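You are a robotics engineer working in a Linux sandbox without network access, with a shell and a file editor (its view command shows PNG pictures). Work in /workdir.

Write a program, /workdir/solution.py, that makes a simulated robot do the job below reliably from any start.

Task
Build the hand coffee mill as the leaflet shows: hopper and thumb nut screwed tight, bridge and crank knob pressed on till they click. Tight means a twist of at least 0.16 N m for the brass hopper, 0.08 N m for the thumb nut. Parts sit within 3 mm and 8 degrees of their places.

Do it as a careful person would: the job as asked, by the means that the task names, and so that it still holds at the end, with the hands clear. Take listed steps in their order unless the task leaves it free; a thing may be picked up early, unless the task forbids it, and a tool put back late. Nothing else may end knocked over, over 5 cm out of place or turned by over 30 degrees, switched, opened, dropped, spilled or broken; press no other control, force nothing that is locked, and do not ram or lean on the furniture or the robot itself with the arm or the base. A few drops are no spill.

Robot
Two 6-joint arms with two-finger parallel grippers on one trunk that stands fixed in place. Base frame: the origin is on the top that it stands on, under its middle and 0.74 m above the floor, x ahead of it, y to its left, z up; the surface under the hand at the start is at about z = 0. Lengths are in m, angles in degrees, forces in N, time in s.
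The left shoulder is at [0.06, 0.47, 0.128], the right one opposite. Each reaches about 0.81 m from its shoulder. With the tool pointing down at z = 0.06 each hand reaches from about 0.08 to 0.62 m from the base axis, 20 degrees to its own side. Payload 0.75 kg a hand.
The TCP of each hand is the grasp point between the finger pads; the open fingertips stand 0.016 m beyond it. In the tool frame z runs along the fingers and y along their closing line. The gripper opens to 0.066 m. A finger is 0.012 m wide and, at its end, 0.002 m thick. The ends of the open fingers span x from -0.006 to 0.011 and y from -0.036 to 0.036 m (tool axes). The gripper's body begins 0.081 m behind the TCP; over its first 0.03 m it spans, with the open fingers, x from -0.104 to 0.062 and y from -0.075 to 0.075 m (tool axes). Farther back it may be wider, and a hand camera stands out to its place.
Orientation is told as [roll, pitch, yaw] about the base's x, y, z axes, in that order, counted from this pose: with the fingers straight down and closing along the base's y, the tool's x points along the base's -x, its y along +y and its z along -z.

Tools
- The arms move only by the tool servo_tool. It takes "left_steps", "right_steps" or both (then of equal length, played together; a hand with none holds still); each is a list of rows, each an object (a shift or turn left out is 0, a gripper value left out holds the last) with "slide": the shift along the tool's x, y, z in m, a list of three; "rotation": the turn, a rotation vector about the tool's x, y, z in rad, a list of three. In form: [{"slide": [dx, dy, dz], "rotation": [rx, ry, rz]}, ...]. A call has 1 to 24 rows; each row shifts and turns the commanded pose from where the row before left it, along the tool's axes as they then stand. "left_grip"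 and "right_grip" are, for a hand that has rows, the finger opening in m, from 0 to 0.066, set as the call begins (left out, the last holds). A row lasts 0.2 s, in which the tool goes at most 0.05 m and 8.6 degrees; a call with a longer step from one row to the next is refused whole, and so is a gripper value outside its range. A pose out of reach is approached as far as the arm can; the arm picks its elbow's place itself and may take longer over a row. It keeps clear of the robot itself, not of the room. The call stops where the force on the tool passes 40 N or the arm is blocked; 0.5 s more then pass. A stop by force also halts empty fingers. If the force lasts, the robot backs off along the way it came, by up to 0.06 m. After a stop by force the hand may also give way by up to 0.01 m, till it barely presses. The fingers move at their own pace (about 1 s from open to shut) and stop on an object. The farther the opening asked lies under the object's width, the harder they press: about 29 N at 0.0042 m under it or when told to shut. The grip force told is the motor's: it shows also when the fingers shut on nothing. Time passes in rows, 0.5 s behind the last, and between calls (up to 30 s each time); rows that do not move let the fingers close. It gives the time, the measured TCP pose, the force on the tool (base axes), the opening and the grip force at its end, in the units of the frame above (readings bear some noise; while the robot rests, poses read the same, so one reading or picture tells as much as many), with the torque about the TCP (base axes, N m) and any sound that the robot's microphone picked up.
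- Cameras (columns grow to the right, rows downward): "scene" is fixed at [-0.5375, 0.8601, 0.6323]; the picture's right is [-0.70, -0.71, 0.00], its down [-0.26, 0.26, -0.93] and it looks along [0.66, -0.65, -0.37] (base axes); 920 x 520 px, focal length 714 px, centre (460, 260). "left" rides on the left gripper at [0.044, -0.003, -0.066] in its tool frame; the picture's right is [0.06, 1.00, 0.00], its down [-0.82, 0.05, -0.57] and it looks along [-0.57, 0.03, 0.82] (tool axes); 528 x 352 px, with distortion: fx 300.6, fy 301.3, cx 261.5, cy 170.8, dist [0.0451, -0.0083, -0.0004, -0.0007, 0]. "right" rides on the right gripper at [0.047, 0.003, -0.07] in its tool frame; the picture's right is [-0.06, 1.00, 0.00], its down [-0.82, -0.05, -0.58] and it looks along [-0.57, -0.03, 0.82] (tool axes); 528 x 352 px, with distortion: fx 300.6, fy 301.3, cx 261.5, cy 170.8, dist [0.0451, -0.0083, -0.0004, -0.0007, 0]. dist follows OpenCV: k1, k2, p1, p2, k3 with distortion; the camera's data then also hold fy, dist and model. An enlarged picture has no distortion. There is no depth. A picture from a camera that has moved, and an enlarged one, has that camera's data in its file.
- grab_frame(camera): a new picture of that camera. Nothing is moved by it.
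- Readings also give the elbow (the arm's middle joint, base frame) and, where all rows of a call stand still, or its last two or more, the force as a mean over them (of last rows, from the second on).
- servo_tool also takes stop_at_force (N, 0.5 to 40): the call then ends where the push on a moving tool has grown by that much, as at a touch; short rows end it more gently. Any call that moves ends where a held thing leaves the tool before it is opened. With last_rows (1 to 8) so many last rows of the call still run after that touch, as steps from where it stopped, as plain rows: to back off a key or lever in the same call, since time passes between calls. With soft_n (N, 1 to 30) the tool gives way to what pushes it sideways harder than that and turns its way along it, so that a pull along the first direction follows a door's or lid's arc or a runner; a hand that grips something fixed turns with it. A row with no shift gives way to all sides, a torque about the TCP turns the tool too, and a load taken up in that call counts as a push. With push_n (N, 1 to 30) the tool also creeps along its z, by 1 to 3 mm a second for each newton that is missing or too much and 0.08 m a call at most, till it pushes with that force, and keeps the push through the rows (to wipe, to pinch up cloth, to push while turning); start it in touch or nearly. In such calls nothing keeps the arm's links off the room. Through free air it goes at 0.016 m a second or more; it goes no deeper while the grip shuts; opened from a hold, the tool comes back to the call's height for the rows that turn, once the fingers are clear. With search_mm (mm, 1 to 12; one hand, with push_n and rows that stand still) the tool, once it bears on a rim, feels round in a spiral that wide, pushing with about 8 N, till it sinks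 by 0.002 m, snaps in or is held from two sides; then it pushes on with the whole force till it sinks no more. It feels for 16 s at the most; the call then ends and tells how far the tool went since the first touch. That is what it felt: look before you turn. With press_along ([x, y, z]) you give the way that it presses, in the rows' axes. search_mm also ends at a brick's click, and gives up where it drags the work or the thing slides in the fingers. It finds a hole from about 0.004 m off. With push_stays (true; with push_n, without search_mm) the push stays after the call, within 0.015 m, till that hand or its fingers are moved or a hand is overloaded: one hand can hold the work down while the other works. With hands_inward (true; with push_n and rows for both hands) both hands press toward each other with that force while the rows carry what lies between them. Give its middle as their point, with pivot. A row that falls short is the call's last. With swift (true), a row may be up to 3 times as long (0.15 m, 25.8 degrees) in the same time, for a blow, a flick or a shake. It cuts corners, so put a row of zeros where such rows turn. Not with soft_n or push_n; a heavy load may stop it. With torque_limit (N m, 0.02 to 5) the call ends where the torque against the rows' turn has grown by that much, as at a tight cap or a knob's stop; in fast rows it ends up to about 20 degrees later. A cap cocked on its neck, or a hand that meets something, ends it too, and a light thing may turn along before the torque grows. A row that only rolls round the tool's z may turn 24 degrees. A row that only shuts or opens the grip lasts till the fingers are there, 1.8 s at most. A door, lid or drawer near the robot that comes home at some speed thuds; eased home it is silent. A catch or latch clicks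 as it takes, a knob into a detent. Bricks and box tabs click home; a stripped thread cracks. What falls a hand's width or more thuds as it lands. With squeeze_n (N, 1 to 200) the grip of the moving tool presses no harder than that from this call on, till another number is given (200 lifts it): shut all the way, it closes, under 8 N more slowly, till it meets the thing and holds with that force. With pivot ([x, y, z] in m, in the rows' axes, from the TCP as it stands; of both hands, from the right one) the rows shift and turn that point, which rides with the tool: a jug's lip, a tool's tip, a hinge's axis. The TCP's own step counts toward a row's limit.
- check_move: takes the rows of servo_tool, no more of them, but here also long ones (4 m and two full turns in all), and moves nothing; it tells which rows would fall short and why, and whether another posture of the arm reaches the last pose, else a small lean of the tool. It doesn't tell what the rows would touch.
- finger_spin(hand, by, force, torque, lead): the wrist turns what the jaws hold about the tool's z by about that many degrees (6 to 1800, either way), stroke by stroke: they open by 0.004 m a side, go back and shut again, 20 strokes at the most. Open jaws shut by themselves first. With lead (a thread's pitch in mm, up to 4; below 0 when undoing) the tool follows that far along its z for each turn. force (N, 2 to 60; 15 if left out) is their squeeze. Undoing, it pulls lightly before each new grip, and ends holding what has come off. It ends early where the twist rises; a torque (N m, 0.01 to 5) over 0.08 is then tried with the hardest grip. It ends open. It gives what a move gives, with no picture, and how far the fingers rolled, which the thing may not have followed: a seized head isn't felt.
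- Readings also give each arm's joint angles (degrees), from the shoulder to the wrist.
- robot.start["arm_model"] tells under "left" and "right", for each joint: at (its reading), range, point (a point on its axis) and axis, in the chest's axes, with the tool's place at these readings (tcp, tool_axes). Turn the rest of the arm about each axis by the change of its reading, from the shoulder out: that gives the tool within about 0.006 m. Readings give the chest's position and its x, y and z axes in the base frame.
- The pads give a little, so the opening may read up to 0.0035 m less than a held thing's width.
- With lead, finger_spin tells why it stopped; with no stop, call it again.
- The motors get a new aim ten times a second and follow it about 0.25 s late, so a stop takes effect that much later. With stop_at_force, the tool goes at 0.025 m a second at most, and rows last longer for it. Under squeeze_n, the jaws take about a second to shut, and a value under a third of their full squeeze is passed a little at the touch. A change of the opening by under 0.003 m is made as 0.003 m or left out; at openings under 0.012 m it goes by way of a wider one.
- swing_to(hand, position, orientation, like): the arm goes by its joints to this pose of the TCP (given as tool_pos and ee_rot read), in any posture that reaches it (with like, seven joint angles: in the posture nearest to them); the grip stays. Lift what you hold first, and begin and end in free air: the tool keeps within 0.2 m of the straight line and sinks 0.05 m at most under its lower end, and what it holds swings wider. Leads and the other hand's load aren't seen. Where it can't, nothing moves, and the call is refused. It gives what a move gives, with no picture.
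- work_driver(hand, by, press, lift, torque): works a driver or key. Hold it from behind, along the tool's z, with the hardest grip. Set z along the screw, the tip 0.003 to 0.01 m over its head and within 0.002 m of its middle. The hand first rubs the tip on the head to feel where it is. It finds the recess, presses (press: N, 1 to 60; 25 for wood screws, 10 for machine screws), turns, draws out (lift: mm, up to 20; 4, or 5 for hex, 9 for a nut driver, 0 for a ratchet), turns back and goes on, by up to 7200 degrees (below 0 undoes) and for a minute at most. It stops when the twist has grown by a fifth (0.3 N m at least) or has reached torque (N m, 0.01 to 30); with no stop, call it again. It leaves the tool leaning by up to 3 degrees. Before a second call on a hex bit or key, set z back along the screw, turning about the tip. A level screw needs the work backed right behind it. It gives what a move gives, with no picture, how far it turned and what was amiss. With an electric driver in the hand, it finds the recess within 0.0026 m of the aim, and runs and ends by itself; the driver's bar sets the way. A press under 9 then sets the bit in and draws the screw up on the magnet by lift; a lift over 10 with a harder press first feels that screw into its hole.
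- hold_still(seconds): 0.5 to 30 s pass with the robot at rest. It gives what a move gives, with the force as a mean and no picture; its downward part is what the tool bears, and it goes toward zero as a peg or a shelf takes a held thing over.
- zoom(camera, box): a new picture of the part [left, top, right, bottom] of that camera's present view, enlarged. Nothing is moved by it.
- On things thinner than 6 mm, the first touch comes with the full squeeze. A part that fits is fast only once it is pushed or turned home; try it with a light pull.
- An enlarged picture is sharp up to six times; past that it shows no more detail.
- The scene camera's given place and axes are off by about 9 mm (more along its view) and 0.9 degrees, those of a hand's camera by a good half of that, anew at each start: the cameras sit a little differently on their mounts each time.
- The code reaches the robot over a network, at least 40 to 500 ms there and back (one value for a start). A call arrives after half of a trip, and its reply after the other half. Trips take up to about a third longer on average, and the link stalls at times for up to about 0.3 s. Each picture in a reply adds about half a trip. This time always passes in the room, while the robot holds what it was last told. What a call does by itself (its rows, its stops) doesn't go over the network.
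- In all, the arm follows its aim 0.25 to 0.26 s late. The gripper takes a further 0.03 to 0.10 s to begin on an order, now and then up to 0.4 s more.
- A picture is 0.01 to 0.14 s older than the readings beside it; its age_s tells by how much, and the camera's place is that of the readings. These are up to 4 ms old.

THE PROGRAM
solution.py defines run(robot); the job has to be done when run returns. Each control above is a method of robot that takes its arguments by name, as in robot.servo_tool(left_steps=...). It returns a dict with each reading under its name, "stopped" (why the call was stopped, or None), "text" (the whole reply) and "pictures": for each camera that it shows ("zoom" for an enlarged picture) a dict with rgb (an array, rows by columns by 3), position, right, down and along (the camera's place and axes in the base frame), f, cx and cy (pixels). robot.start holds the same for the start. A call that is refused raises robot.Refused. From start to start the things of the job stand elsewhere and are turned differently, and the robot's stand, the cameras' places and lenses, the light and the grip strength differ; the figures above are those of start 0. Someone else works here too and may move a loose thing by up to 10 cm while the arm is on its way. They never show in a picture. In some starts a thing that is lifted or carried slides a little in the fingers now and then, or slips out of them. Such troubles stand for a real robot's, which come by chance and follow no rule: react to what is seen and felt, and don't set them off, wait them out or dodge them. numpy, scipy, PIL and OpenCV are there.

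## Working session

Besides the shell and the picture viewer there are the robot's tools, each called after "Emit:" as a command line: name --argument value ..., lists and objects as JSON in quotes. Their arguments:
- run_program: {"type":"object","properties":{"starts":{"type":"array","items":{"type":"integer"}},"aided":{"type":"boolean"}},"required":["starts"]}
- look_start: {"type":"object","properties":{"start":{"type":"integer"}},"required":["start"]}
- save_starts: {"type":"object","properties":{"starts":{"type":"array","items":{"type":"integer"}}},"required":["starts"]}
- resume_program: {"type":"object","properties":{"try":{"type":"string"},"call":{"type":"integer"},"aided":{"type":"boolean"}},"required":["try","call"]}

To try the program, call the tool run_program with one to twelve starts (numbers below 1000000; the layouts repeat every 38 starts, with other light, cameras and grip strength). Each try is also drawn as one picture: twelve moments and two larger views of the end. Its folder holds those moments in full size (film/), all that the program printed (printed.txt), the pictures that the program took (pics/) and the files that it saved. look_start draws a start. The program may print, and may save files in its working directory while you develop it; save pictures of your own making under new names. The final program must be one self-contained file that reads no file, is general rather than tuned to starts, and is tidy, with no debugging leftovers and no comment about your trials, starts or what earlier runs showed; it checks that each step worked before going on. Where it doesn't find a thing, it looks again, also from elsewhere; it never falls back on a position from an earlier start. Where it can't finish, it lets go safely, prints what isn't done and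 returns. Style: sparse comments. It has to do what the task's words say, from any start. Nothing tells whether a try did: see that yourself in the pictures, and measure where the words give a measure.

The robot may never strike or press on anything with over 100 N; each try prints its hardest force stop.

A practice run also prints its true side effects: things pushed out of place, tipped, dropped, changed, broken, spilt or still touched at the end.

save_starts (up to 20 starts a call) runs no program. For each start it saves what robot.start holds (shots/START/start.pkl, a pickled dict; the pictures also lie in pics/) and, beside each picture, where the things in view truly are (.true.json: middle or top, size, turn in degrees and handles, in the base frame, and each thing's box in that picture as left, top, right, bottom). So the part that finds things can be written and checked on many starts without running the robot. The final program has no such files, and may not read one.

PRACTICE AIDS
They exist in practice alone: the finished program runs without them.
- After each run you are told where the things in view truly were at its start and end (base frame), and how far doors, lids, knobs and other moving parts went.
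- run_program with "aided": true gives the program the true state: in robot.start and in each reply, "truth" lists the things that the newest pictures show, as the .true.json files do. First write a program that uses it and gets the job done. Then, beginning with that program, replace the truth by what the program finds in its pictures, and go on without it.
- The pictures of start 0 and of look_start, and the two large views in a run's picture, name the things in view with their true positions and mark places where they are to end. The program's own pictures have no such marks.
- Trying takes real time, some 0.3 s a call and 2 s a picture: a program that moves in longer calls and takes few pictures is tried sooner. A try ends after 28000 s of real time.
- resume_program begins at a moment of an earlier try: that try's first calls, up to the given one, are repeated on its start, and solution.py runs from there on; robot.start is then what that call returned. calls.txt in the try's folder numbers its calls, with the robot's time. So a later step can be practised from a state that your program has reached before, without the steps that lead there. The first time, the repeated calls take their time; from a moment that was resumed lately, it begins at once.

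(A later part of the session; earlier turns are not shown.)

```bash
cd /workdir && cat src/p8*.py
```

```text
# ---------------------------------------------------------------- taking and putting down

PAD = np.array([3.5, 0, 13]) * MM
UPRIGHT = (0, 8, -8, 16, -16)
STEEP = UPRIGHT + (25, -25, 35, -35, 45, -45, 55, -55, 70, -70, 90, -90, 110, -110, 135, -135)
ALL_ROUND = np.arange(0, 360, 20) * DEG
ALIKE = np.r_[[0.02] * 3, [0.45] * 3]


def grip_pose(grip, way, lean):
    """The tool's pose on a part; the more it leans, the higher the pads sit, to keep the fingertips up."""
    x, y, _, tips, top, _ = grip
    height = min(tips + 3 * np.cos(lean) + 5.5 * abs(np.sin(lean)), top - 1.5)
    return pose(np.array([x, y, height]) * MM, hand_turn(way, lean)) @ pose(-PAD)


def strain(arm, *postures):
    """How awkward postures are; without end if one is out of reach or brings the hand against its own shoulder."""
    room = min(arm.room(q) for q in postures) / DEG
    if room <= 0:
        return np.inf
    hand = np.vstack([placed(arm.tool(q), hand_balls(60)) for q in postures])
    cramp = max(0.122 - (np.linalg.norm(hand[:, :3] - arm.shoulder, axis=1) - hand[:, 3]).min(), 0) / MM
    return abs(postures[0][5]) / DEG / 40 + abs(postures[0][3]) / DEG / 20 + max(13 - room, 0) / 2 + (cramp if cramp < 25 else np.inf)


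class Grip:
    def __init__(self, cost, over, opening, width, T):
        self.cost, self.over, self.opening, self.width, self.T = cost, over, opening, width, T


class Handler(Bench):
    def __init__(self, robot):
        super().__init__(robot)
        self.purposes, self.tried = {}, []

    def plan_grip(self, arm, thing, leans, usable):
        """The best free grip on a part, or None. `usable` gives the cost of going on with it from the part's pose in the hand."""
        kind, space, itself = thing.kind, self.space(arm, [thing]), Space(thing.solids)
        best, later = Grip(np.inf, *[None] * 4), {}
        failed = [T for kind_tried, T in self.tried if kind_tried is kind]
        for lean, (rank, grip) in product(leans, enumerate(kind.grips)):
            for way in range(0, 360, 15) if grip[5] is None else [grip[5]]:
                G = grip_pose(grip, way * DEG, lean * DEG)
                cost = min(abs(lean), 45 + abs(lean) / 10) + 2 * rank + 20 * sum(norm(gap_to(thing.T @ G, T) / ALIKE) < 1 for T in failed)
                key = (lean, rank, 0 if kind.round else way)
                if cost + later.get(key, 0) >= best.cost or (thing.T @ G)[2, 2] > -0.5:
                    continue
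                on = arm.solve(thing.T @ G)
                back = max(kind.height - grip[3] * MM, 0.008) + 0.012
                over = arm.solve(thing.T @ G @ pose(-back * EZ), on) if arm.room(on) > 0 else None
                cost += strain(arm, on, over)
                if cost + later.get(key, 0) >= best.cost:
                    continue
                for spare, short in product((12, 7), (0, 2)):
                    opening = min((grip[2] + spare) * MM, OPEN)
                    balls = [arm_balls(arm, on + share * (over - on), opening) for share in (short * MM / back, 0.5, 1)]
                    if space.clearance(np.vstack(balls)) > 0.6 * MM and itself.clearance(balls[0][balls[0][:, 3] > 0]) > 2 * MM:
                        aside = space.clearance(np.vstack([balls[0] + np.r_[4 * MM * level(a), 0] for a in np.arange(4) * np.pi / 2]))
                        cost += 12 - spare + 4 * short + 3 * max(-aside / MM, 0)
                        if cost < best.cost and key not in later:
                            later[key] = usable(arm, inv(G))
                        if cost + later.get(key, 0) < best.cost:
                            best = Grip(cost + later[key], over, opening, grip[2] * MM, G @ pose(-short * MM * EZ))
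                        break
        say('grip', kind.name, best.cost, best.over is not None and (np.arccos(-best.T[2, 2]) / DEG, best.opening, best.over / DEG))  #D
        return best if best.over is not None else None

    def plan_put(self, arm, held, target, rise, ahead=0.0, turns=ALL_ROUND, without=()):
        """The cost and the best turn about the target's axis in which the arm can lower a part onto it."""
        space, options = self.space(arm, without), []
        for turn in turns:
            tool = target @ pose(turn=EZ * turn) @ inv(held)
            low = arm.solve(tool) if tool[2, 2] < -0.5 else None
            if arm.room(low) > 0:
                high = [arm.solve(shifted(tool, rise * EZ - out * tool[:3, 0] * (1, 1, 0)), low) for out in (0, ahead)]
                options.append((strain(arm, low, *high), turn, low, high[0]))
        for cost, turn, *postures in sorted(options, key=lambda option: option[0]):
            if cost < np.inf and min(space.clearance(arm_balls(arm, q)) for q in postures) > -MM:
                return cost, turn
        return np.inf, None

    def close_on(self, arm, thing, grip):
        """Shuts the fingers on a part after a last look. False if it isn't there, or isn't between them."""
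        self.go(arm, grip.over, grip.opening)
        kind, loose_tilt = thing.kind, 0.5 if tilt_of(thing.T) < 0.1 * DEG else 4
        view = arm.look(thing.middle, kind.size + 0.024)
        prior = stiffness((8 * MM, 8 * MM, 3 * MM), np.array([loose_tilt, loose_tilt, 4]) * DEG)
        fit = match(view, kind.shape, thing.T, prior, 0.01, self.shapes([thing]), depths=(1,))
        note(kind.name, view, fit, thing.T)  #D
        if fit.score < 0.38:
            return False
        goal = fit.T @ grip.T
        arm.settle(goal @ pose(EZ * (inv(goal) @ arm.tool())[2, 3]), 0.8 * MM, 3)
        arm.move(goal, 0.05)
        arm.settle(goal, 0.7 * MM, 3)
        say('at grip', (inv(goal) @ arm.tool())[:3, 3] / MM)  #D
        held, arm.width = inv(arm.tool()) @ fit.T, grip.width
        if arm.miss(goal) < 3 * MM:
            arm.grip(0)
            say('gap', arm.gap / MM)  #D
        if not -3.5 * MM < arm.gap - grip.width < 1.5 * MM:
            arm.grip(grip.opening)
            arm.move(goal @ pose(-0.03 * EZ), 0.05)
            return False
        arm.held = Thing(kind, shifted(held, -EY * (held @ grip.T)[1, 3]))
        return True

    def take(self, arm, thing, grip):
        self.tried.append((thing.kind, thing.T @ grip.T))
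        if not self.close_on(arm, thing, grip):
            return False
        self.loose.remove(thing)
        self.rise(arm, 0.04 if thing.kind is SPINDLE else 0.02)
        self.see_held(arm)
        self.tried.pop()
        return True

    def rise(self, arm, by):
        """Lifts the hand straight up; over the mill, till it is above the spindle."""
        tool = arm.tool()
        lowest = arm_balls(arm, arm.q, held=arm.held)[:, 2].min()
        if self.case and norm((tool[:3, 3] - self.case.middle)[:2]) < 0.045:
            by = max(by, (0.198 if any(part.kind is SPINDLE for part in self.built) else 0.1) - lowest)
        arm.move(shifted(tool, by * EZ), 0.06, learn=False)

    def see_held(self, arm):
        """Measures how the part sits in the fingers, where it may have slid or swung."""
        held = arm.held
        view = arm.look(apply(arm.tool(), held.middle), held.kind.size + 0.016)
        view.blockers.pop()
        axes = np.kron(np.eye(2), view.tool[:3, :3])
        prior = axes @ stiffness((4 * MM, 1 * MM, 4 * MM), (2 * DEG, 8 * DEG, 3 * DEG)) @ axes.T
        fits = []
        for swing in (0, 12, -12, 25, -25):
            start = view.tool @ pose(PAD, EY * swing * DEG) @ pose(-PAD) @ held.T
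            fits.append(match(view, held.kind.shape, start, prior, 0.008 if swing else 0.004, depths=(1,)))
            if fits[0].score > 0.6:
                break
        fit = max(fits, key=lambda fit: fit.score * min(fit.count, 60))
        note(held.kind.name, view, fit, view.tool @ held.T, 'held')  #D
        if fit.score < 0.33:
            raise Trouble('the %s does not sit well in the fingers' % held.kind.name)
        held.T = inv(view.tool) @ fit.T

    def let_go(self, arm, more=0.009):
        arm.relax()
        arm.grip(arm.gap + more)
        arm.held = None

    def free_spots(self, kind, without):
        """Flat, roomy places in easy reach of the arm that builds with this part."""
        arm = self.arm_for(kind)
        places = np.array([(x, y * arm.sign, 0.012) for x in np.arange(0.06, 0.5, 0.015) for y in np.arange(0.11, 0.4, 0.015)])
        outside, reach = self.off_boards(places), np.hypot(*(places - arm.shoulder)[:, :2].T)
        room = np.minimum(Space(self.clutter(without)).distances(places) - kind.size / 2, 0.07)
        worth = room - 0.3 * abs(reach - 0.36) - (abs(outside) < kind.size / 2 + 0.008)
        places[:, 2], chosen = 0.009 * (outside < 0), []
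        for place in places[np.argsort(-worth)]:
            if len(chosen) < 4 and all(norm(place - other) > 0.06 for other in chosen):
                chosen.append(place)
        return chosen

    def plan_lay(self, arm, kind, held, without=(), quarters=(0, 1, -1), turn_sets=(ALL_ROUND,)):
        """Yields costs and poses of putting a part down, upright or a quarter turn from that."""
        for quarter in quarters:
            stance = pose(turn=unit(held[1, :3] * (1, 1, 0)) * quarter * np.pi / 2) @ pose(-kind.middle)
            foot = apply(stance, kind.shape.corners)[:, 2].min()
            drop = max(foot - placed(stance @ inv(held), hand_balls(30))[:, 2].min(), 0)
            stance[2, 3] += drop - foot
            places = [self.holder.T[:3, 3]] if kind is SPINDLE and not quarter else self.free_spots(kind, without)
            for place, turns in product(places if drop < 0.01 else (), turn_sets):
                cost, turn = self.plan_put(arm, held @ inv(stance), pose(place), 0.04, turns=turns, without=without)
                if turn is not None:
                    yield cost + 80 * abs(quarter) + 5 * drop / MM, pose(place, EZ * turn) @ stance

    def plan_move(self, arm, thing, quarters=(0, 1, -1)):
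        def usable(arm, held):
            return next(self.plan_lay(arm, thing.kind, held, [thing], quarters), [np.inf])[0]
        return self.plan_grip(arm, thing, STEEP, usable)

    def onward(self, thing):
        """The cost of the next grip on a part: to stand it up if it lies, else to build with it."""
        arm = self.arm_for(thing.kind)
        if tilt_of(thing.T) > 0.1:
            grip = self.plan_move(arm, thing, [0])
        else:
            grip = self.plan_grip(arm, thing, *self.purposes.get(thing.kind, (UPRIGHT, lambda arm, held: 0)))
        return grip.cost if grip else np.inf

    def place_for(self, arm, held):
        """Where to stand a held part; else where to lay it so that a new grip can stand it up; else just as it is held."""
        kind = held.kind
        for quarters in ([0], [1, -1]):
            turn_sets = [ALL_ROUND] if kind.round and not any(quarters) else ALL_ROUND[::2, None]
            options = list(islice(self.plan_lay(arm, kind, held.T, (), quarters, turn_sets), 18))
            if options:
                return min(options, key=lambda option: option[0] + self.onward(Thing(kind, option[1])))[1]
        place = self.free_spots(kind, ())[0]
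        tool = pose(place, hand_turn(heading(place - arm.shoulder)))
        lowest = min(apply(tool @ held.T, kind.shape.corners)[:, 2].min(), place[2] - TIP)
        return shifted(tool @ held.T, EZ * (place[2] - lowest))

    def lay_down(self, arm):
        self.make_way(arm)
        held = arm.held
        target = self.place_for(arm, held)
        self.go(arm, arm.solve(shifted(target @ inv(held.T), 0.04 * EZ)))
        arm.settle(shifted(target @ inv(held.T), 0.032 * EZ), MM, 3)
        arm.move(shifted(target @ inv(held.T), -1.5 * MM * EZ), 0.03, learn=False)
        self.let_go(arm)
        self.loose.insert(0, Thing(held.kind, target))
        arm.move(shifted(arm.tool() @ pose(-0.03 * EZ), 0.01 * EZ), 0.05, learn=False)

    def rearrange(self, thing):
        """Stands a part that lies badly at a free place; if it is hemmed in, a neighbour goes first."""
        near = sorted((other for other in self.loose if other.kind is not SPINDLE and other is not thing),
                      key=lambda other: norm(other.middle - thing.middle) - other.kind.size / 2)
        for other in [thing] + [other for other in near[:2] if norm(other.middle - thing.middle) < 0.12]:
            for arm in sorted(self.arms, key=lambda arm: norm(other.middle - arm.shoulder)):
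                if self.plan_move(arm, other):
                    self.make_way(arm)
                    other = other if other is thing else self.locate(other.kind, other)
                    grip = self.plan_move(arm, other)
                    if grip and self.take(arm, other, grip):
                        self.lay_down(arm)
                    return
        raise Trouble('the %s cannot be gripped where it lies' % thing.kind.name)

    def fetch(self, kind, usable, leans=UPRIGHT):
        arm, self.purposes[kind] = self.arm_for(kind), (leans, usable)
        if arm.held:
            self.lay_down(arm)
        for _ in range(8):
            thing = self.locate(kind)
            grip = self.plan_grip(arm, thing, leans, usable)
            if grip is None:
                self.rearrange(thing)
            elif self.take(arm, thing, grip):
                return arm
        raise Trouble('the %s could not be taken' % kind.name)

    def note_fall(self, thing):
        if thing.kind is not CASE:
            self.loose.insert(0, Thing(thing.kind, pose((thing.middle - thing.kind.middle) * (1, 1, 0))))

    def back_off(self, arm):
        """After trouble: frees the hand, and puts down what it holds."""
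        arm.busy = False
        if arm.held and (arm.held.kind is CASE or arm.gap < max(arm.width - 4 * MM, MM)):
            arm.lose()
        if arm.dropped:
            self.note_fall(arm.dropped)
            arm.dropped = None
        if arm.parked:
            return
        if not arm.held:
            arm.grip(arm.gap + 0.012)
        if arm.tool()[2, 2] > -0.5:
            arm.move(arm.tool() @ pose(-0.045 * EZ), 0.05, learn=False)
        elif self.space(arm).clearance(arm_balls(arm, arm.q, held=arm.held)) < 0.012:
            self.rise(arm, 0.025)
        if arm.held:
            self.lay_down(arm)
```

```bash
cd /workdir && cat src/p0*.py src/p1*.py src/p2*.py src/p3*.py
```

```text
"""Builds the hand coffee mill: every part is found and steered by fitting its outline in the hand cameras."""
from copy import copy
from functools import lru_cache
from itertools import islice, product

import numpy as np
import cv2
from numpy.lib.stride_tricks import sliding_window_view
from scipy.spatial import ConvexHull
from scipy.spatial.transform import Rotation

MM = 1e-3
DEG = np.pi / 180
EX, EY, EZ = np.eye(3)


# ---------------------------------------------------------------- poses

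def unit(v):
    v = np.asarray(v, float)
    return v / (np.linalg.norm(v, axis=-1, keepdims=True) + 1e-12)


def norm(v):
    return float(np.linalg.norm(v))


def wrap(angle, period=2 * np.pi):
    return (angle + period / 2) % period - period / 2


def rot(vector):
    return cv2.Rodrigues(np.asarray(vector, float))[0]


def rotvec(matrix):
    return Rotation.from_matrix(matrix[:3, :3]).as_rotvec()


def pose(p=(0, 0, 0), turn=None):
    T = np.eye(4)
    T[:3, 3] = p
    if turn is not None:
        turn = np.asarray(turn, float)
        T[:3, :3] = turn if turn.ndim == 2 else rot(turn)
    return T


def inv(T):
    return pose(-T[:3, :3].T @ T[:3, 3], T[:3, :3].T)


def apply(T, points):
    return np.asarray(points) @ T[:3, :3].T + T[:3, 3]


def shifted(T, by):
    return pose(T[:3, 3] + by, T[:3, :3])


def nudged(T, step):
    """Shifts a pose and turns it about its own origin, both in the outer axes."""
    return pose(T[:3, 3] + step[:3], rot(step[3:]) @ T[:3, :3])


def gap_to(A, B):
    return np.r_[B[:3, 3] - A[:3, 3], rotvec(B[:3, :3] @ A[:3, :3].T)]


def squared_up(matrix):
    u, _, v = np.linalg.svd(np.asarray(matrix, float))
    return u @ v


def turn_between(a, b):
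    axis = np.cross(unit(a), unit(b))
    return unit(axis) * np.arctan2(norm(axis), unit(a) @ unit(b))


def heading(v):
    return float(np.arctan2(v[1], v[0]))


def level(angle):
    return np.array([np.cos(angle), np.sin(angle), 0.0])


def tilt_of(T):
    return float(np.arccos(np.clip(T[2, 2], -1, 1)))


# ---------------------------------------------------------------- shapes

class Shape:
    """Solids that hide what lies behind them, and the edges that show in a picture. Built in mm."""

    def __init__(self):
        self.points, self.tangents, self.weights = np.zeros((0, 3)), np.zeros((0, 3)), np.zeros(0)
        self.bands, self.walls, self.hulls = np.zeros((0, 6)), [], []
        self.corners = np.zeros((0, 3))

    def _add(self, points, tangents, weight):
        self.points = np.vstack([self.points, points * MM])
        self.tangents = np.vstack([self.tangents, tangents])
        self.weights = np.r_[self.weights, np.full(len(points), weight)]
        return self

    def circle(self, r, z, n=40, at=(0, 0), weight=1.0, arc=(0, 360)):
        a = (arc[0] + (np.arange(n) + 0.5) / n * (arc[1] - arc[0])) * DEG
        ring = np.c_[at[0] + r * np.cos(a), at[1] + r * np.sin(a), np.full(n, z)]
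        return self._add(ring, np.c_[-np.sin(a), np.cos(a), np.zeros(n)], weight)

    def line(self, a, b, n=12, weight=1.0):
        a, b = np.array(a, float), np.array(b, float)
        s = (np.arange(n)[:, None] + 0.5) / n
        return self._add(a + s * (b - a), np.tile(unit(b - a), (n, 1)), weight)

    def loop(self, corners, n=12, weight=1.0):
        for a, b in zip(corners, corners[1:] + corners[:1]):
            self.line(a, b, n, weight)
        return self

    def wall(self, r0, z0, r1, z1, n=8, at=(0, 0), weight=1.0):
        """The two outlines of a round wall, which depend on where it is seen from."""
        self.walls.append((np.array([r0, z0, r1, z1, *at]) * MM, n, weight))
        return self

    def lathe(self, profile, at=(0, 0)):
        p = np.array(profile, float)
        bands = np.c_[p, np.roll(p, -1, 0), np.tile(at, (len(p), 1))]
        self.bands = np.vstack([self.bands, bands[np.maximum(bands[:, 0], bands[:, 2]) > 0] * MM])
        r, a = p[:, 0].max(), np.arange(12) * np.pi / 6
        rims = [np.c_[at[0] + r * np.cos(a), at[1] + r * np.sin(a), np.full(12, z)] for z in (p[:, 1].min(), p[:, 1].max())]
        self.corners = np.vstack([self.corners, np.vstack(rims) * MM])
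        return self

    def hull(self, corners):
        corners = np.array(corners, float) * MM
        self.hulls.append(np.unique(ConvexHull(corners).equations.round(9), axis=0))
        self.corners = np.vstack([self.corners, corners])
        return self

    def block(self, xs, ys, zs):
        return self.hull([(x, y, z) for x in xs for y in ys for z in zs])

    def turned(self, profile, unseen=(), walls=(), at=(0, 0)):
        """A round solid with a circle at each corner of its profile."""
        for k, (r, z) in enumerate(profile):
            if r > 0 and k not in unseen:
                self.circle(r, z, int(np.clip(3 * r, 14, 48)), at)
        for k in walls:
            self.wall(*profile[k], *profile[k + 1], int(np.clip(0.7 * abs(profile[k + 1][1] - profile[k][1]), 4, 16)), at)
        return self.lathe(profile, at)

    def bare(self):
        edges = copy(self)
        edges.hulls = []
        return edges

    def edges(self, eye):
        points, tangents, weights = [self.points], [self.tangents], [self.weights]
        for (r0, z0, r1, z1, x, y), n, weight in self.walls:
            e = eye - (x, y, 0)
            cosine = (r0 + (r1 - r0) * (e[2] - z0) / (z1 - z0)) / (np.hypot(e[0], e[1]) + 1e-9)
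            for side in (-1, 1):
                out = level(heading(e) + side * np.arccos(np.clip(cosine, -1, 1)))
                a, b = out * (r0 + 2e-5) + (x, y, z0), out * (r1 + 2e-5) + (x, y, z1)
                points.append(a + (np.arange(n)[:, None] + 0.5) / n * (b - a))
                tangents.append(np.tile(unit(b - a), (n, 1)))
                weights.append(np.full(n, weight if abs(cosine) < 0.98 else 0.0))
        return np.vstack(points), np.vstack(tangents), np.concatenate(weights)

    def hides(self, points, eye, skin=0.5 * MM):
        """Which of the points cannot be seen from the eye."""
        rays = eye - points
        reach = np.linalg.norm(rays, axis=1)
        rays = rays / reach[:, None]
        hidden = np.zeros(len(points), bool)
        with np.errstate(divide='ignore', invalid='ignore'):
            for planes in self.hulls:
                rate = rays @ planes[:, :3].T
                t = -(points @ planes[:, :3].T + planes[:, 3]) / np.where(abs(rate) < 1e-9, 1e-9, rate)
                first = np.maximum(np.where(rate < 0, t, -1).max(1), 0)
                hidden |= np.minimum(np.where(rate >= 0, t, 9).min(1), reach) - first > skin
            if len(self.bands):
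                r0, z0, r1, z1, x, y = self.bands.T
                px, py, pz = points[:, :1] - x, points[:, 1:2] - y, points[:, 2:] - z0
                dx, dy, dz = rays[:, :1], rays[:, 1:2], rays[:, 2:]
                flat = abs(z1 - z0) < 1e-7
                t = -pz / dz
                r = np.hypot(px + t * dx, py + t * dy)
                hit = flat & (t > skin) & (t < reach[:, None]) & ((r - r0) * (r - r1) < 0)
                slope = (r1 - r0) / np.where(flat, 1, z1 - z0)
                rim = r0 + slope * pz
                a = dx * dx + dy * dy - (slope * dz) ** 2
                b = px * dx + py * dy - rim * slope * dz
                root = np.sqrt(b * b - a * (px * px + py * py - rim * rim))
                for t in ((-b + root) / a, (-b - root) / a):
                    z = pz + t * dz
                    hit |= ~flat & (t > skin) & (t < reach[:, None]) & (z * (z - z1 + z0) < 0)
                hidden |= hit.any(1)
        return hidden


class Group:
    """Several shapes, each at its pose, taken as one."""

    def __init__(self, members):
        self.members = [(shape, T, inv(T)) for shape, T in members]
        self.corners = np.vstack([apply(T, shape.corners) for shape, T in members])

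    def edges(self, eye):
        each = [(T, *shape.edges(apply(back, eye))) for shape, T, back in self.members]
        return [np.concatenate(same) for same in zip(*[(apply(T, p), t @ T[:3, :3].T, w) for T, p, t, w in each])]

    def hides(self, points, eye):
        hidden = np.zeros(len(points), bool)
        for shape, _, back in self.members:
            hidden[~hidden] = shape.hides(apply(back, points[~hidden]), apply(back, eye))
        return hidden


# ---------------------------------------------------------------- the kit (mm, each part standing on z = 0)

def oblong(x, y, z):
    return [(-x, -y, z), (x, -y, z), (x, y, z), (-x, y, z)]


def hexagon(across, z):
    return [tuple(level((k + 0.5) * np.pi / 3) * across / np.sqrt(3) + z * EZ) for k in range(6)]


def case_shape(front=True):
    s = Shape()
    s.block((-61.5, 61.5), (-61.5, 61.5), (2, 14.2)).loop(oblong(61.5, 61.5, 14.3), 10).loop(oblong(61.5, 61.5, 2), 10, 0.6)
    s.block((-56, 56), (-56, 56), (56, 76)).loop(oblong(56, 56, 76), 16).loop(oblong(56, 56, 56), 10, 0.6)
    for x, y, _ in oblong(1, 1, 0):
        s.line((56 * x, 56 * y, 56), (56 * x, 56 * y, 76), 4).line((52 * x, 52 * y, 14), (52 * x, 52 * y, 56), 6)
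    a, b, c, d = oblong(52, 52, 14.3)
    s.line(b, c, 10).line(c, d, 10).line(d, a, 10)
    if front:
        s.block((-52, -28.6), (-52, 52), (14, 56)).block((28.6, 52), (-52, 52), (14, 56)).block((-29, 29), (40, 52), (14, 56))
        for x in (-1, 1):
            s.line((52 * x, -52, 14.3), (28.6 * x, -52, 14.3), 4).line((28.6 * x, -52, 14), (28.6 * x, -52, 56), 8)
    else:
        s.block((-52, 52), (-52, 52), (14, 56)).line(a, b, 10)
    collar = [(34, 76.05), (34, 80), (26.5, 80), (26.5, 90), (24.4, 90), (23.5, 89), (23.5, 80), (12.2, 80), (11.3, 79.1), (11.3, 76.05)]
    return s.turned(collar, (5, 8), (2,)).circle(4.25, 76.05, 14)


def drawer_shape():
    s, w, l, h, t = Shape(), 27.6, 45, 39.7, 3.1
    s.block((-w, t - w), (-l, l), (0, h)).block((w - t, w), (-l, l), (0, h)).block((-w, w), (-l, l), (0, 2))
    s.block((-w, w), (-l, t - l), (0, h)).block((-w, w), (l - t, l), (0, h))
    s.loop(oblong(w, l, h), 14).loop(oblong(w, l, 0), 14).loop(oblong(w - t, l - t, h), 14).loop(oblong(w - t, l - t, 2), 10, 0.5)
    for x, y, _ in oblong(w, l, 0):
        s.line((x, y, 0), (x, y, h), 8)
    rims = [[(8 * np.cos(a), y, 20 + 8 * np.sin(a)) for a in np.arange(12) * np.pi / 6] for y in (-64, -54)]
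    return s.hull(rims[0] + rims[1]).loop(rims[0], 2).loop(rims[1], 2).line(rims[0][0], rims[1][0], 6).line(rims[0][6], rims[1][6], 6)


def spindle_shape():
    profile = [(0, 0), (3, 0), (4, 1), (4, 24.5), (7, 24.5), (7, 26.7), (4, 26.7), (4, 68), (4, 110.7), (3.4, 110.8),
               (3.4, 118.8), (2.95, 118.9), (2.95, 127.4), (1.9, 129), (0, 129)]
    s = Shape().turned(profile, (7, 9, 10, 11, 12), (2, 4, 6, 7, 11, 12))
    return s.wall(3.8, 111, 3.8, 118, 5, weight=0.5)


def crank_shape():
    s = Shape().lathe([(3.7, 0), (10, 0), (10, 8), (3.7, 8)]).wall(10, 0, 10, 8, 5).loop(hexagon(7.2, 8), 3)
    s.block((9, 85), (-5.2, 5.2), (0.2, 6.8))
    for z in (0, 8):
        s.circle(10, z, 32, arc=(32, 328))
    for z in (0.2, 6.8):
        s.line((11, -5.2, z), (85, -5.2, z), 16).line((11, 5.2, z), (85, 5.2, z), 16).line((85, -5.2, z), (85, 5.2, z), 4)
    s.lathe([(0, 6.8), (4, 6.8), (4, 25), (2.8, 26), (0, 26)], (78, 0)).circle(4, 6.8, 14, (78, 0))
    return s.circle(3.2, 25.9, 16, (78, 0), 2.5).wall(4, 6.8, 4, 25, 10, (78, 0), 2.5)


def bridge_shape():
    s = Shape().turned([(25.7, 0), (25.7, 6), (30, 6), (30, 14), (22, 14), (22, 0)], (1,), (0, 2))
    return s.turned([(14.6, 3), (14.6, 14), (12.1, 14), (11.3, 13.2), (11.3, 10), (4.7, 10), (4.7, 3)], (3, 6))


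def board_shape():
    return Shape().block((-140, 140), (-130, 130), (0, 9)).loop(oblong(140, 130, 9), 40)


def leaflet_shape():
    s = Shape().block((0, 300), (-210, 210), (-3, 0)).line((0, -210, 0), (0, 210, 0), 60)
    return s.line((0, -210, 0), (80, -210, 0)).line((0, 210, 0), (80, 210, 0))


class Kind:
    """A part: its outline, its paint, its grips and its bulk as rounded boxes (middle, half sizes, corner radius).

    A grip is (x, y, width, height of the fingertips, top of the gripped face, direction of the hand or None for any).
    The paint is a test of colour: weights for the logarithms of red, green and blue, and the least sum.
    """

    def __init__(self, name, shape, paint=None, grips=(), bulk=None):
        self.name, self.shape, self.paint, self.grips = name, shape, paint, grips
        low, high = shape.corners.min(0), shape.corners.max(0)
        self.middle, self.size, self.height, self.radius = (low + high) / 2, norm(high - low), high[2], -low[0]
        self.round = not shape.hulls
        r, h = self.radius / MM, self.height / MM / 2
        self.bulk = np.array(bulk or [(0, 0, h, r, r, h, r)], float) * MM


def round_part(profile, unseen=(), walls=(0,)):
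    return Shape().turned(profile, unseen, walls)


def across(width, top, *tips):
    return [(0, 0, width, tip, top, None) for tip in tips]


RED, BLUE, BRASS = (1, -2, 1, 0.15), (-1, 0, 1, 0.15), (-1, 2, -1, 0.25)
WOOD, STEEL, DARK, LIGHT = (1, 0, -1, 0.35), (-1, 0, 1, -0.4), (0, -1, 0, -4.7), (0, 1, 0, 5.1)
PLAIN_CASE = case_shape(False)
JAMBS = Shape().line((-28.4, -52, 16), (-28.4, -52, 50), 16).line((28.4, -52, 16), (28.4, -52, 50), 16)
CASE = Kind('case', case_shape(), None, across(53, 90, 81.5),
            [(0, 0, 7, 61.5, 61.5, 7, 0), (0, 0, 45, 56, 56, 31, 0), (0, 0, 83, 26.5, 26.5, 7, 26.5)])
DRAWER = Kind('drawer', drawer_shape(), WOOD,
              [(x, y, width, 20, 40, way) for x, y, width in ((0, -28, 56), (0, -18, 56), (26, 0, 3.1), (-26, 0, 3.1)) for way in (90, -90)]
              + [(0, 43.5, 3.1, 20, 40, way) for way in (0, 180)],
              [(0, 0, 20, 28, 45, 20, 0), (0, -55, 20, 8, 10, 8, 0)])
BEARING = Kind('bearing', round_part([(4.9, 0), (11, 0), (11, 8), (4.9, 8), (4.3, 7.4), (4.3, 0.6)], (4, 5), (1,))
               .circle(9.2, 8, 28).circle(6.05, 8, 20).circle(9.2, 0, 28).circle(6.05, 0, 20), RED, across(22, 8, 3.3))
SPINDLE = Kind('spindle', spindle_shape(), STEEL, across(8, 110, 38, 55), [(0, 0, 64.5, 4, 4, 64.5, 4)])
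CONE = Kind('cone burr', round_part([(14, 0), (14, 9), (12.1, 9), (8, 20), (4.3, 20), (4.3, 0)], (2,), (0, 2)),
            STEEL, across(28, 9, 2.5))
RING = Kind('ring burr', round_part([(23, 0), (23, 26), (20, 26), (15, 0)]), BLUE, across(46, 26, 16))
HOPPER = Kind('hopper', round_part([(30, 0), (30, 62), (27, 62), (27, 32.5), (19.3, 21), (26.6, 20), (26.6, 0)], (5,)),
              BRASS, across(60, 62, 28, 38))
BRIDGE = Kind('bridge', bridge_shape(), DARK, across(60, 14, 7.5))
LID = Kind('lid', round_part([(30, 0), (30, 9), (28, 11), (4.5, 11), (4.5, 5.6), (26, 5.6), (26, 0)], (5,)),
           WOOD, across(60, 9, 2.5))
SPACER = Kind('spacer', round_part([(5.15, 0), (9, 0), (9, 8), (5.15, 8), (4.35, 7.2), (4.35, 0.8)], (4, 5), (1,)),
              LIGHT, across(18, 8, 2))
CRANK = Kind('crank', crank_shape(), DARK,
             [(x, 0, 10.4, 1.8, 6.8, way) for x in (20, 35) for way in (0, 180)] + [(78, 0, 8, 11, 25, way) for way in (90, -90)],
             [(0, 0, 4, 10, 10, 4, 10), (47, 0, 3.5, 38, 5.2, 3.5, 0), (78, 0, 13, 4, 4, 13, 4)])
NUT = Kind('thumb nut', round_part([(4, 0), (11.75, 0), (11.75, 14.6), (0, 15), (0, 8), (3, 8)], (5,), (1,)),
           BRASS, across(24, 14.6, 4))
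KNOB = Kind('crank knob', round_part([(5, 0), (13.9, 0), (13.9, 25), (11.9, 30), (0, 32), (0, 20), (4, 20)], (2, 6), (1, 2)),
            DARK, across(28, 25, 10))

SLAB, RAILS = (0, 0, 4.5, 140, 130, 4.5, 0), [(0, y, 12.5, 20, 3, 3.5, 0) for y in (30, 90)]
BURR_BOARD = Kind('burr board', board_shape(), bulk=[SLAB])
HOLDER = Kind('holder', Shape().lathe([(0, 0), (10.5, 0), (10.5, 25), (0, 25)]))
HOLDER_PLACE = pose((0.085, 0.085, 0.01))
CRANK_BOARD = Kind('crank board', board_shape(), bulk=[SLAB, *RAILS])
LEAFLET = Kind('leaflet', leaflet_shape(), bulk=[(150, 0, -50, 150, 210, 50, 0)])
LEAFLET_SLOPE = pose((0, 0, 3 * MM), -EY * 62 * DEG)

# ---------------------------------------------------------------- fitting a shape to pictures

SLIDE = 24


class View:
    """An undistorted picture, the camera's pose and what of the robot stands in the way."""

    def __init__(self, picture):
        self.rgb = picture['rgb']
        self.f, self.centre = picture['f'], np.array([picture['cx'], picture['cy']]) - 0.5
        self.size = np.array(self.rgb.shape[1::-1])
        self.told = pose(picture['position'], squared_up(np.c_[picture['right'], picture['down'], picture['along']]))
        self.camera, self.blockers, self.grains = self.told, [], {}
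        self.tone = cv2.GaussianBlur(self.rgb.astype(np.float32), (0, 0), 0.7) + 25

    @property
    def eye(self):
        return self.camera[:3, 3]

    def local(self, points):
        return (np.asarray(points) - self.eye) @ self.camera[:3, :3]

    def pixels(self, points):
        points = self.local(points)
        return points[..., :2] / np.maximum(points[..., 2:], 1e-3) * self.f + self.centre

    def rays(self, pixels):
        xy = (np.asarray(pixels, float) - self.centre) / self.f
        return unit(np.concatenate([xy, np.ones_like(xy[..., :1])], -1) @ self.camera[:3, :3].T)

    def at_height(self, pixels, z):
        rays = self.rays(pixels)
        return self.eye + rays * ((z - self.eye[2]) / np.minimum(rays[..., 2:], -0.02))

    def inside(self, pixels, margin=2):
        return ((pixels > margin) & (pixels < self.size - 1 - margin)).all(-1)

    def steps(self, pixels, normals, reach):
        """The change in tone along each normal from -reach to reach pixels, and the tone there."""
        along = np.arange(-reach - 1, reach + 2, dtype=np.float32)[None, :, None]
        line = pixels[:, None].astype(np.float32) + along * normals[:, None].astype(np.float32)
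        aside = (normals[:, None, ::-1] * (1, -1)).astype(np.float32)
        tone = sum(cv2.remap(self.tone, line + k * aside, None, cv2.INTER_LINEAR, borderMode=cv2.BORDER_REPLICATE)
                   for k in (-2.5, -1.25, 0, 1.25, 2.5)) / 5
        change = (tone[:, 2:] - tone[:, :-2]) / 2
        grey = change.mean(2, keepdims=True)
        return np.sqrt(grey[..., 0] ** 2 + 2 * ((change - grey) ** 2).mean(2)), tone[:, 1:-1].mean(2)

    def grain(self, pitch):
        """The direction of the edges, doubled and weighed by how clear they are, in cells of so many pixels."""
        if pitch not in self.grains:
            soft = np.log(cv2.GaussianBlur(self.tone, (0, 0), 0.35 * pitch))
            small = cv2.resize(soft, None, fx=1 / pitch, fy=1 / pitch, interpolation=cv2.INTER_AREA)
            gx, gy = (cv2.Sobel(small, cv2.CV_32F, *d, ksize=3, scale=0.125) for d in ((1, 0), (0, 1)))
            xx, xy, yy = (gx * gx).mean(2), (gx * gy).mean(2), (gy * gy).mean(2)
            size = np.sqrt(xx + yy)
            worth = clarity(0.7 * size) * size / np.maximum(cv2.dilate(size, np.ones((3, 3))), 1e-6) / (xx + yy + 1e-9)
            self.grains[pitch] = [np.pad(a * worth, SLIDE + 2) for a in (xx - yy, 2 * xy)]
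        return self.grains[pitch]


def outline(view, shape, T, blockers=()):
    """The visible edge points of a shape: places, pixels, normals in the picture, weights and indices."""
    eye = apply(inv(T), view.eye)
    local, tangents, weights = shape.edges(eye)
    points = apply(T, local)
    pixels = view.pixels(points)
    keep = np.flatnonzero((weights > 0) & (view.local(points)[:, 2] > 0.01) & view.inside(pixels, 3))
    keep = keep[~shape.hides(local[keep], eye)]
    for other, where in [*view.blockers, *blockers]:
        back = inv(where)
        keep = keep[~other.hides(apply(back, points[keep]), apply(back, view.eye))]
    points, pixels = points[keep], pixels[keep]
    way = unit(view.pixels(points + 1e-4 * tangents[keep] @ T[:3, :3].T) - pixels)
    return points, pixels, way[:, ::-1] * (1, -1), weights[keep], keep


def clarity(strength):
    return strength ** 2 / (strength ** 2 + 0.022 ** 2)


def nearest_edges(view, pixels, normals, spread):
    """For each point the likeliest edge along its normal: its distance in pixels and how much it counts."""
    reach = int(np.clip(2.5 * spread, 3, 60))
    s, tone = view.steps(pixels, normals, reach)
    peak = (s[:, 1:-1] >= s[:, :-2]) & (s[:, 1:-1] > s[:, 2:])
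    mid = (s / tone)[:, 1:-1]
    away = np.arange(1 - reach, reach)
    worth = peak * clarity(mid) * (mid / (mid.max(1, keepdims=True) + 1e-9)) ** 0.3 * np.exp(-0.5 * (away / spread) ** 2)
    rows, best = np.arange(len(s)), worth.argmax(1)
    a, b, c = s[rows, best], s[rows, best + 1], s[rows, best + 2]
    return away[best] + np.clip(0.5 * (a - c) / (a - 2 * b + c - 1e-9), -0.5, 0.5), (clarity(mid) * peak)[rows, best]


def pixel_rates(view, points, normals, origin):
    """How far each point moves along its normal for a shift of the shape and a turn about its origin."""
    local = view.local(points)
    shift = view.f / local[:, 2:] * np.c_[normals, -(normals * local[:, :2]).sum(1) / local[:, 2]] @ view.camera[:3, :3].T
    return np.c_[shift, np.cross(points - origin, shift)]


def stiffness(shift, turn):
    return np.diag(1 / np.r_[np.broadcast_to(shift, 3), np.broadcast_to(turn, 3)] ** 2)


class Fit:
    def __init__(self, T, score, count, firmness):
        self.T, self.score, self.count, self.firmness = T, score, count, firmness


def refine(views, shape, T, prior, blockers=(), spreads=(6, 4, 3, 2, 1.5, 1.2), around=None):
    """Moves the pose till the shape's edges lie on the pictures' edges; the prior ties it to where it is expected."""
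    around = T if around is None else around
    score, count, H = 0.0, 0, np.zeros((6, 6))
    for spread in spreads:
        rates, misses, counts, weights = [], [], [], []
        for view in views:
            points, pixels, normals, weight, _ = outline(view, shape, T, blockers)
            if len(points):
                miss, clear = nearest_edges(view, pixels, normals, spread)
                rates.append(pixel_rates(view, points, normals, T[:3, 3]))
                misses.append(miss)
                counts.append(clear * weight)
                weights.append(weight)
        if not rates:
            return Fit(T, 0.0, 0, H)
        J, miss, worth = np.vstack(rates), np.concatenate(misses), np.concatenate(counts)
        pull, step = gap_to(T, around), np.zeros(6)
        for _ in range(4):
            w = worth / (1 + ((miss - J @ step) / (0.6 * spread)) ** 2) ** 2 / (0.7 + 0.5 * spread) ** 2
            H = (J.T * w) @ J
            step = np.linalg.solve(H + prior, J.T @ (w * miss) + prior @ pull)
        T = nudged(T, step)
        count = len(miss)
        score = float(worth @ np.exp(-0.5 * (miss - J @ step) ** 2) / np.concatenate(weights).sum())
    return Fit(T, score, count, H)


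def slide_search(view, shape, T, reach, blockers=(), keep=3, same_height=False, finest=1.5):
    """The poses, shifted across the picture by up to so many pixels, at which most edges are met."""
    points, pixels, normals, weights, _ = outline(view, shape, T, blockers)
    if len(pixels) < 12:
        return []
    pitch = max(finest, np.ceil(2 * reach / SLIDE) / 2)
    radius = max(int(reach / pitch), 1)
    u, v = (np.round((pixels + 0.5) / pitch - 0.5).astype(int) + SLIDE + 2 - radius).T
    cos2, sin2 = (sliding_window_view(a, (2 * radius + 1,) * 2)[v, u] for a in view.grain(pitch))
    nx, ny = normals.T.astype(np.float32)[..., None, None]
    total = np.tensordot(weights.astype(np.float32), np.maximum(cos2 * (nx * nx - ny * ny) + sin2 * (2 * nx * ny), 0) ** 2, 1)
    away = np.arange(-radius, radius + 1)
    total = cv2.GaussianBlur(total, (0, 0), 0.6) * (1 - 0.1 * (away ** 2 + away[:, None] ** 2) / radius ** 2)
    rows, cols = np.nonzero(total >= cv2.dilate(total, np.ones((5, 5))))
    anchor, found = points.mean(0), []
    for k in np.argsort(-total[rows, cols])[:keep]:
        pixel = view.pixels(anchor) + pitch * np.array([away[cols[k]], away[rows[k]]])
        there = view.at_height(pixel, anchor[2]) if same_height else view.eye + view.rays(pixel) * norm(anchor - view.eye)
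        found.append((float(total[rows[k], cols[k]] / weights.sum()), shifted(T, there - anchor)))
    return found


def match(view, shape, T, prior, reach, blockers=(), depths=None):
    """The best fit within reach of the expected pose: at its height, or else at these shares of its distance."""
    ray = apply(T, shape.corners.mean(0)) - view.eye
    pixels = min(reach * view.f / norm(ray), 170)
    starts = [T] + [start for depth in depths or (1,)
                    for _, start in slide_search(view, shape, shifted(T, (depth - 1) * ray), pixels, blockers, 2, not depths)]
    fits = [refine([view], shape, start, prior, blockers, (10, 8, 6, 4, 3, 2, 1.5, 1.2)[0 if depths else 2:]) for start in starts]
    return max(fits, key=lambda fit: fit.score * min(fit.count, 40))
```

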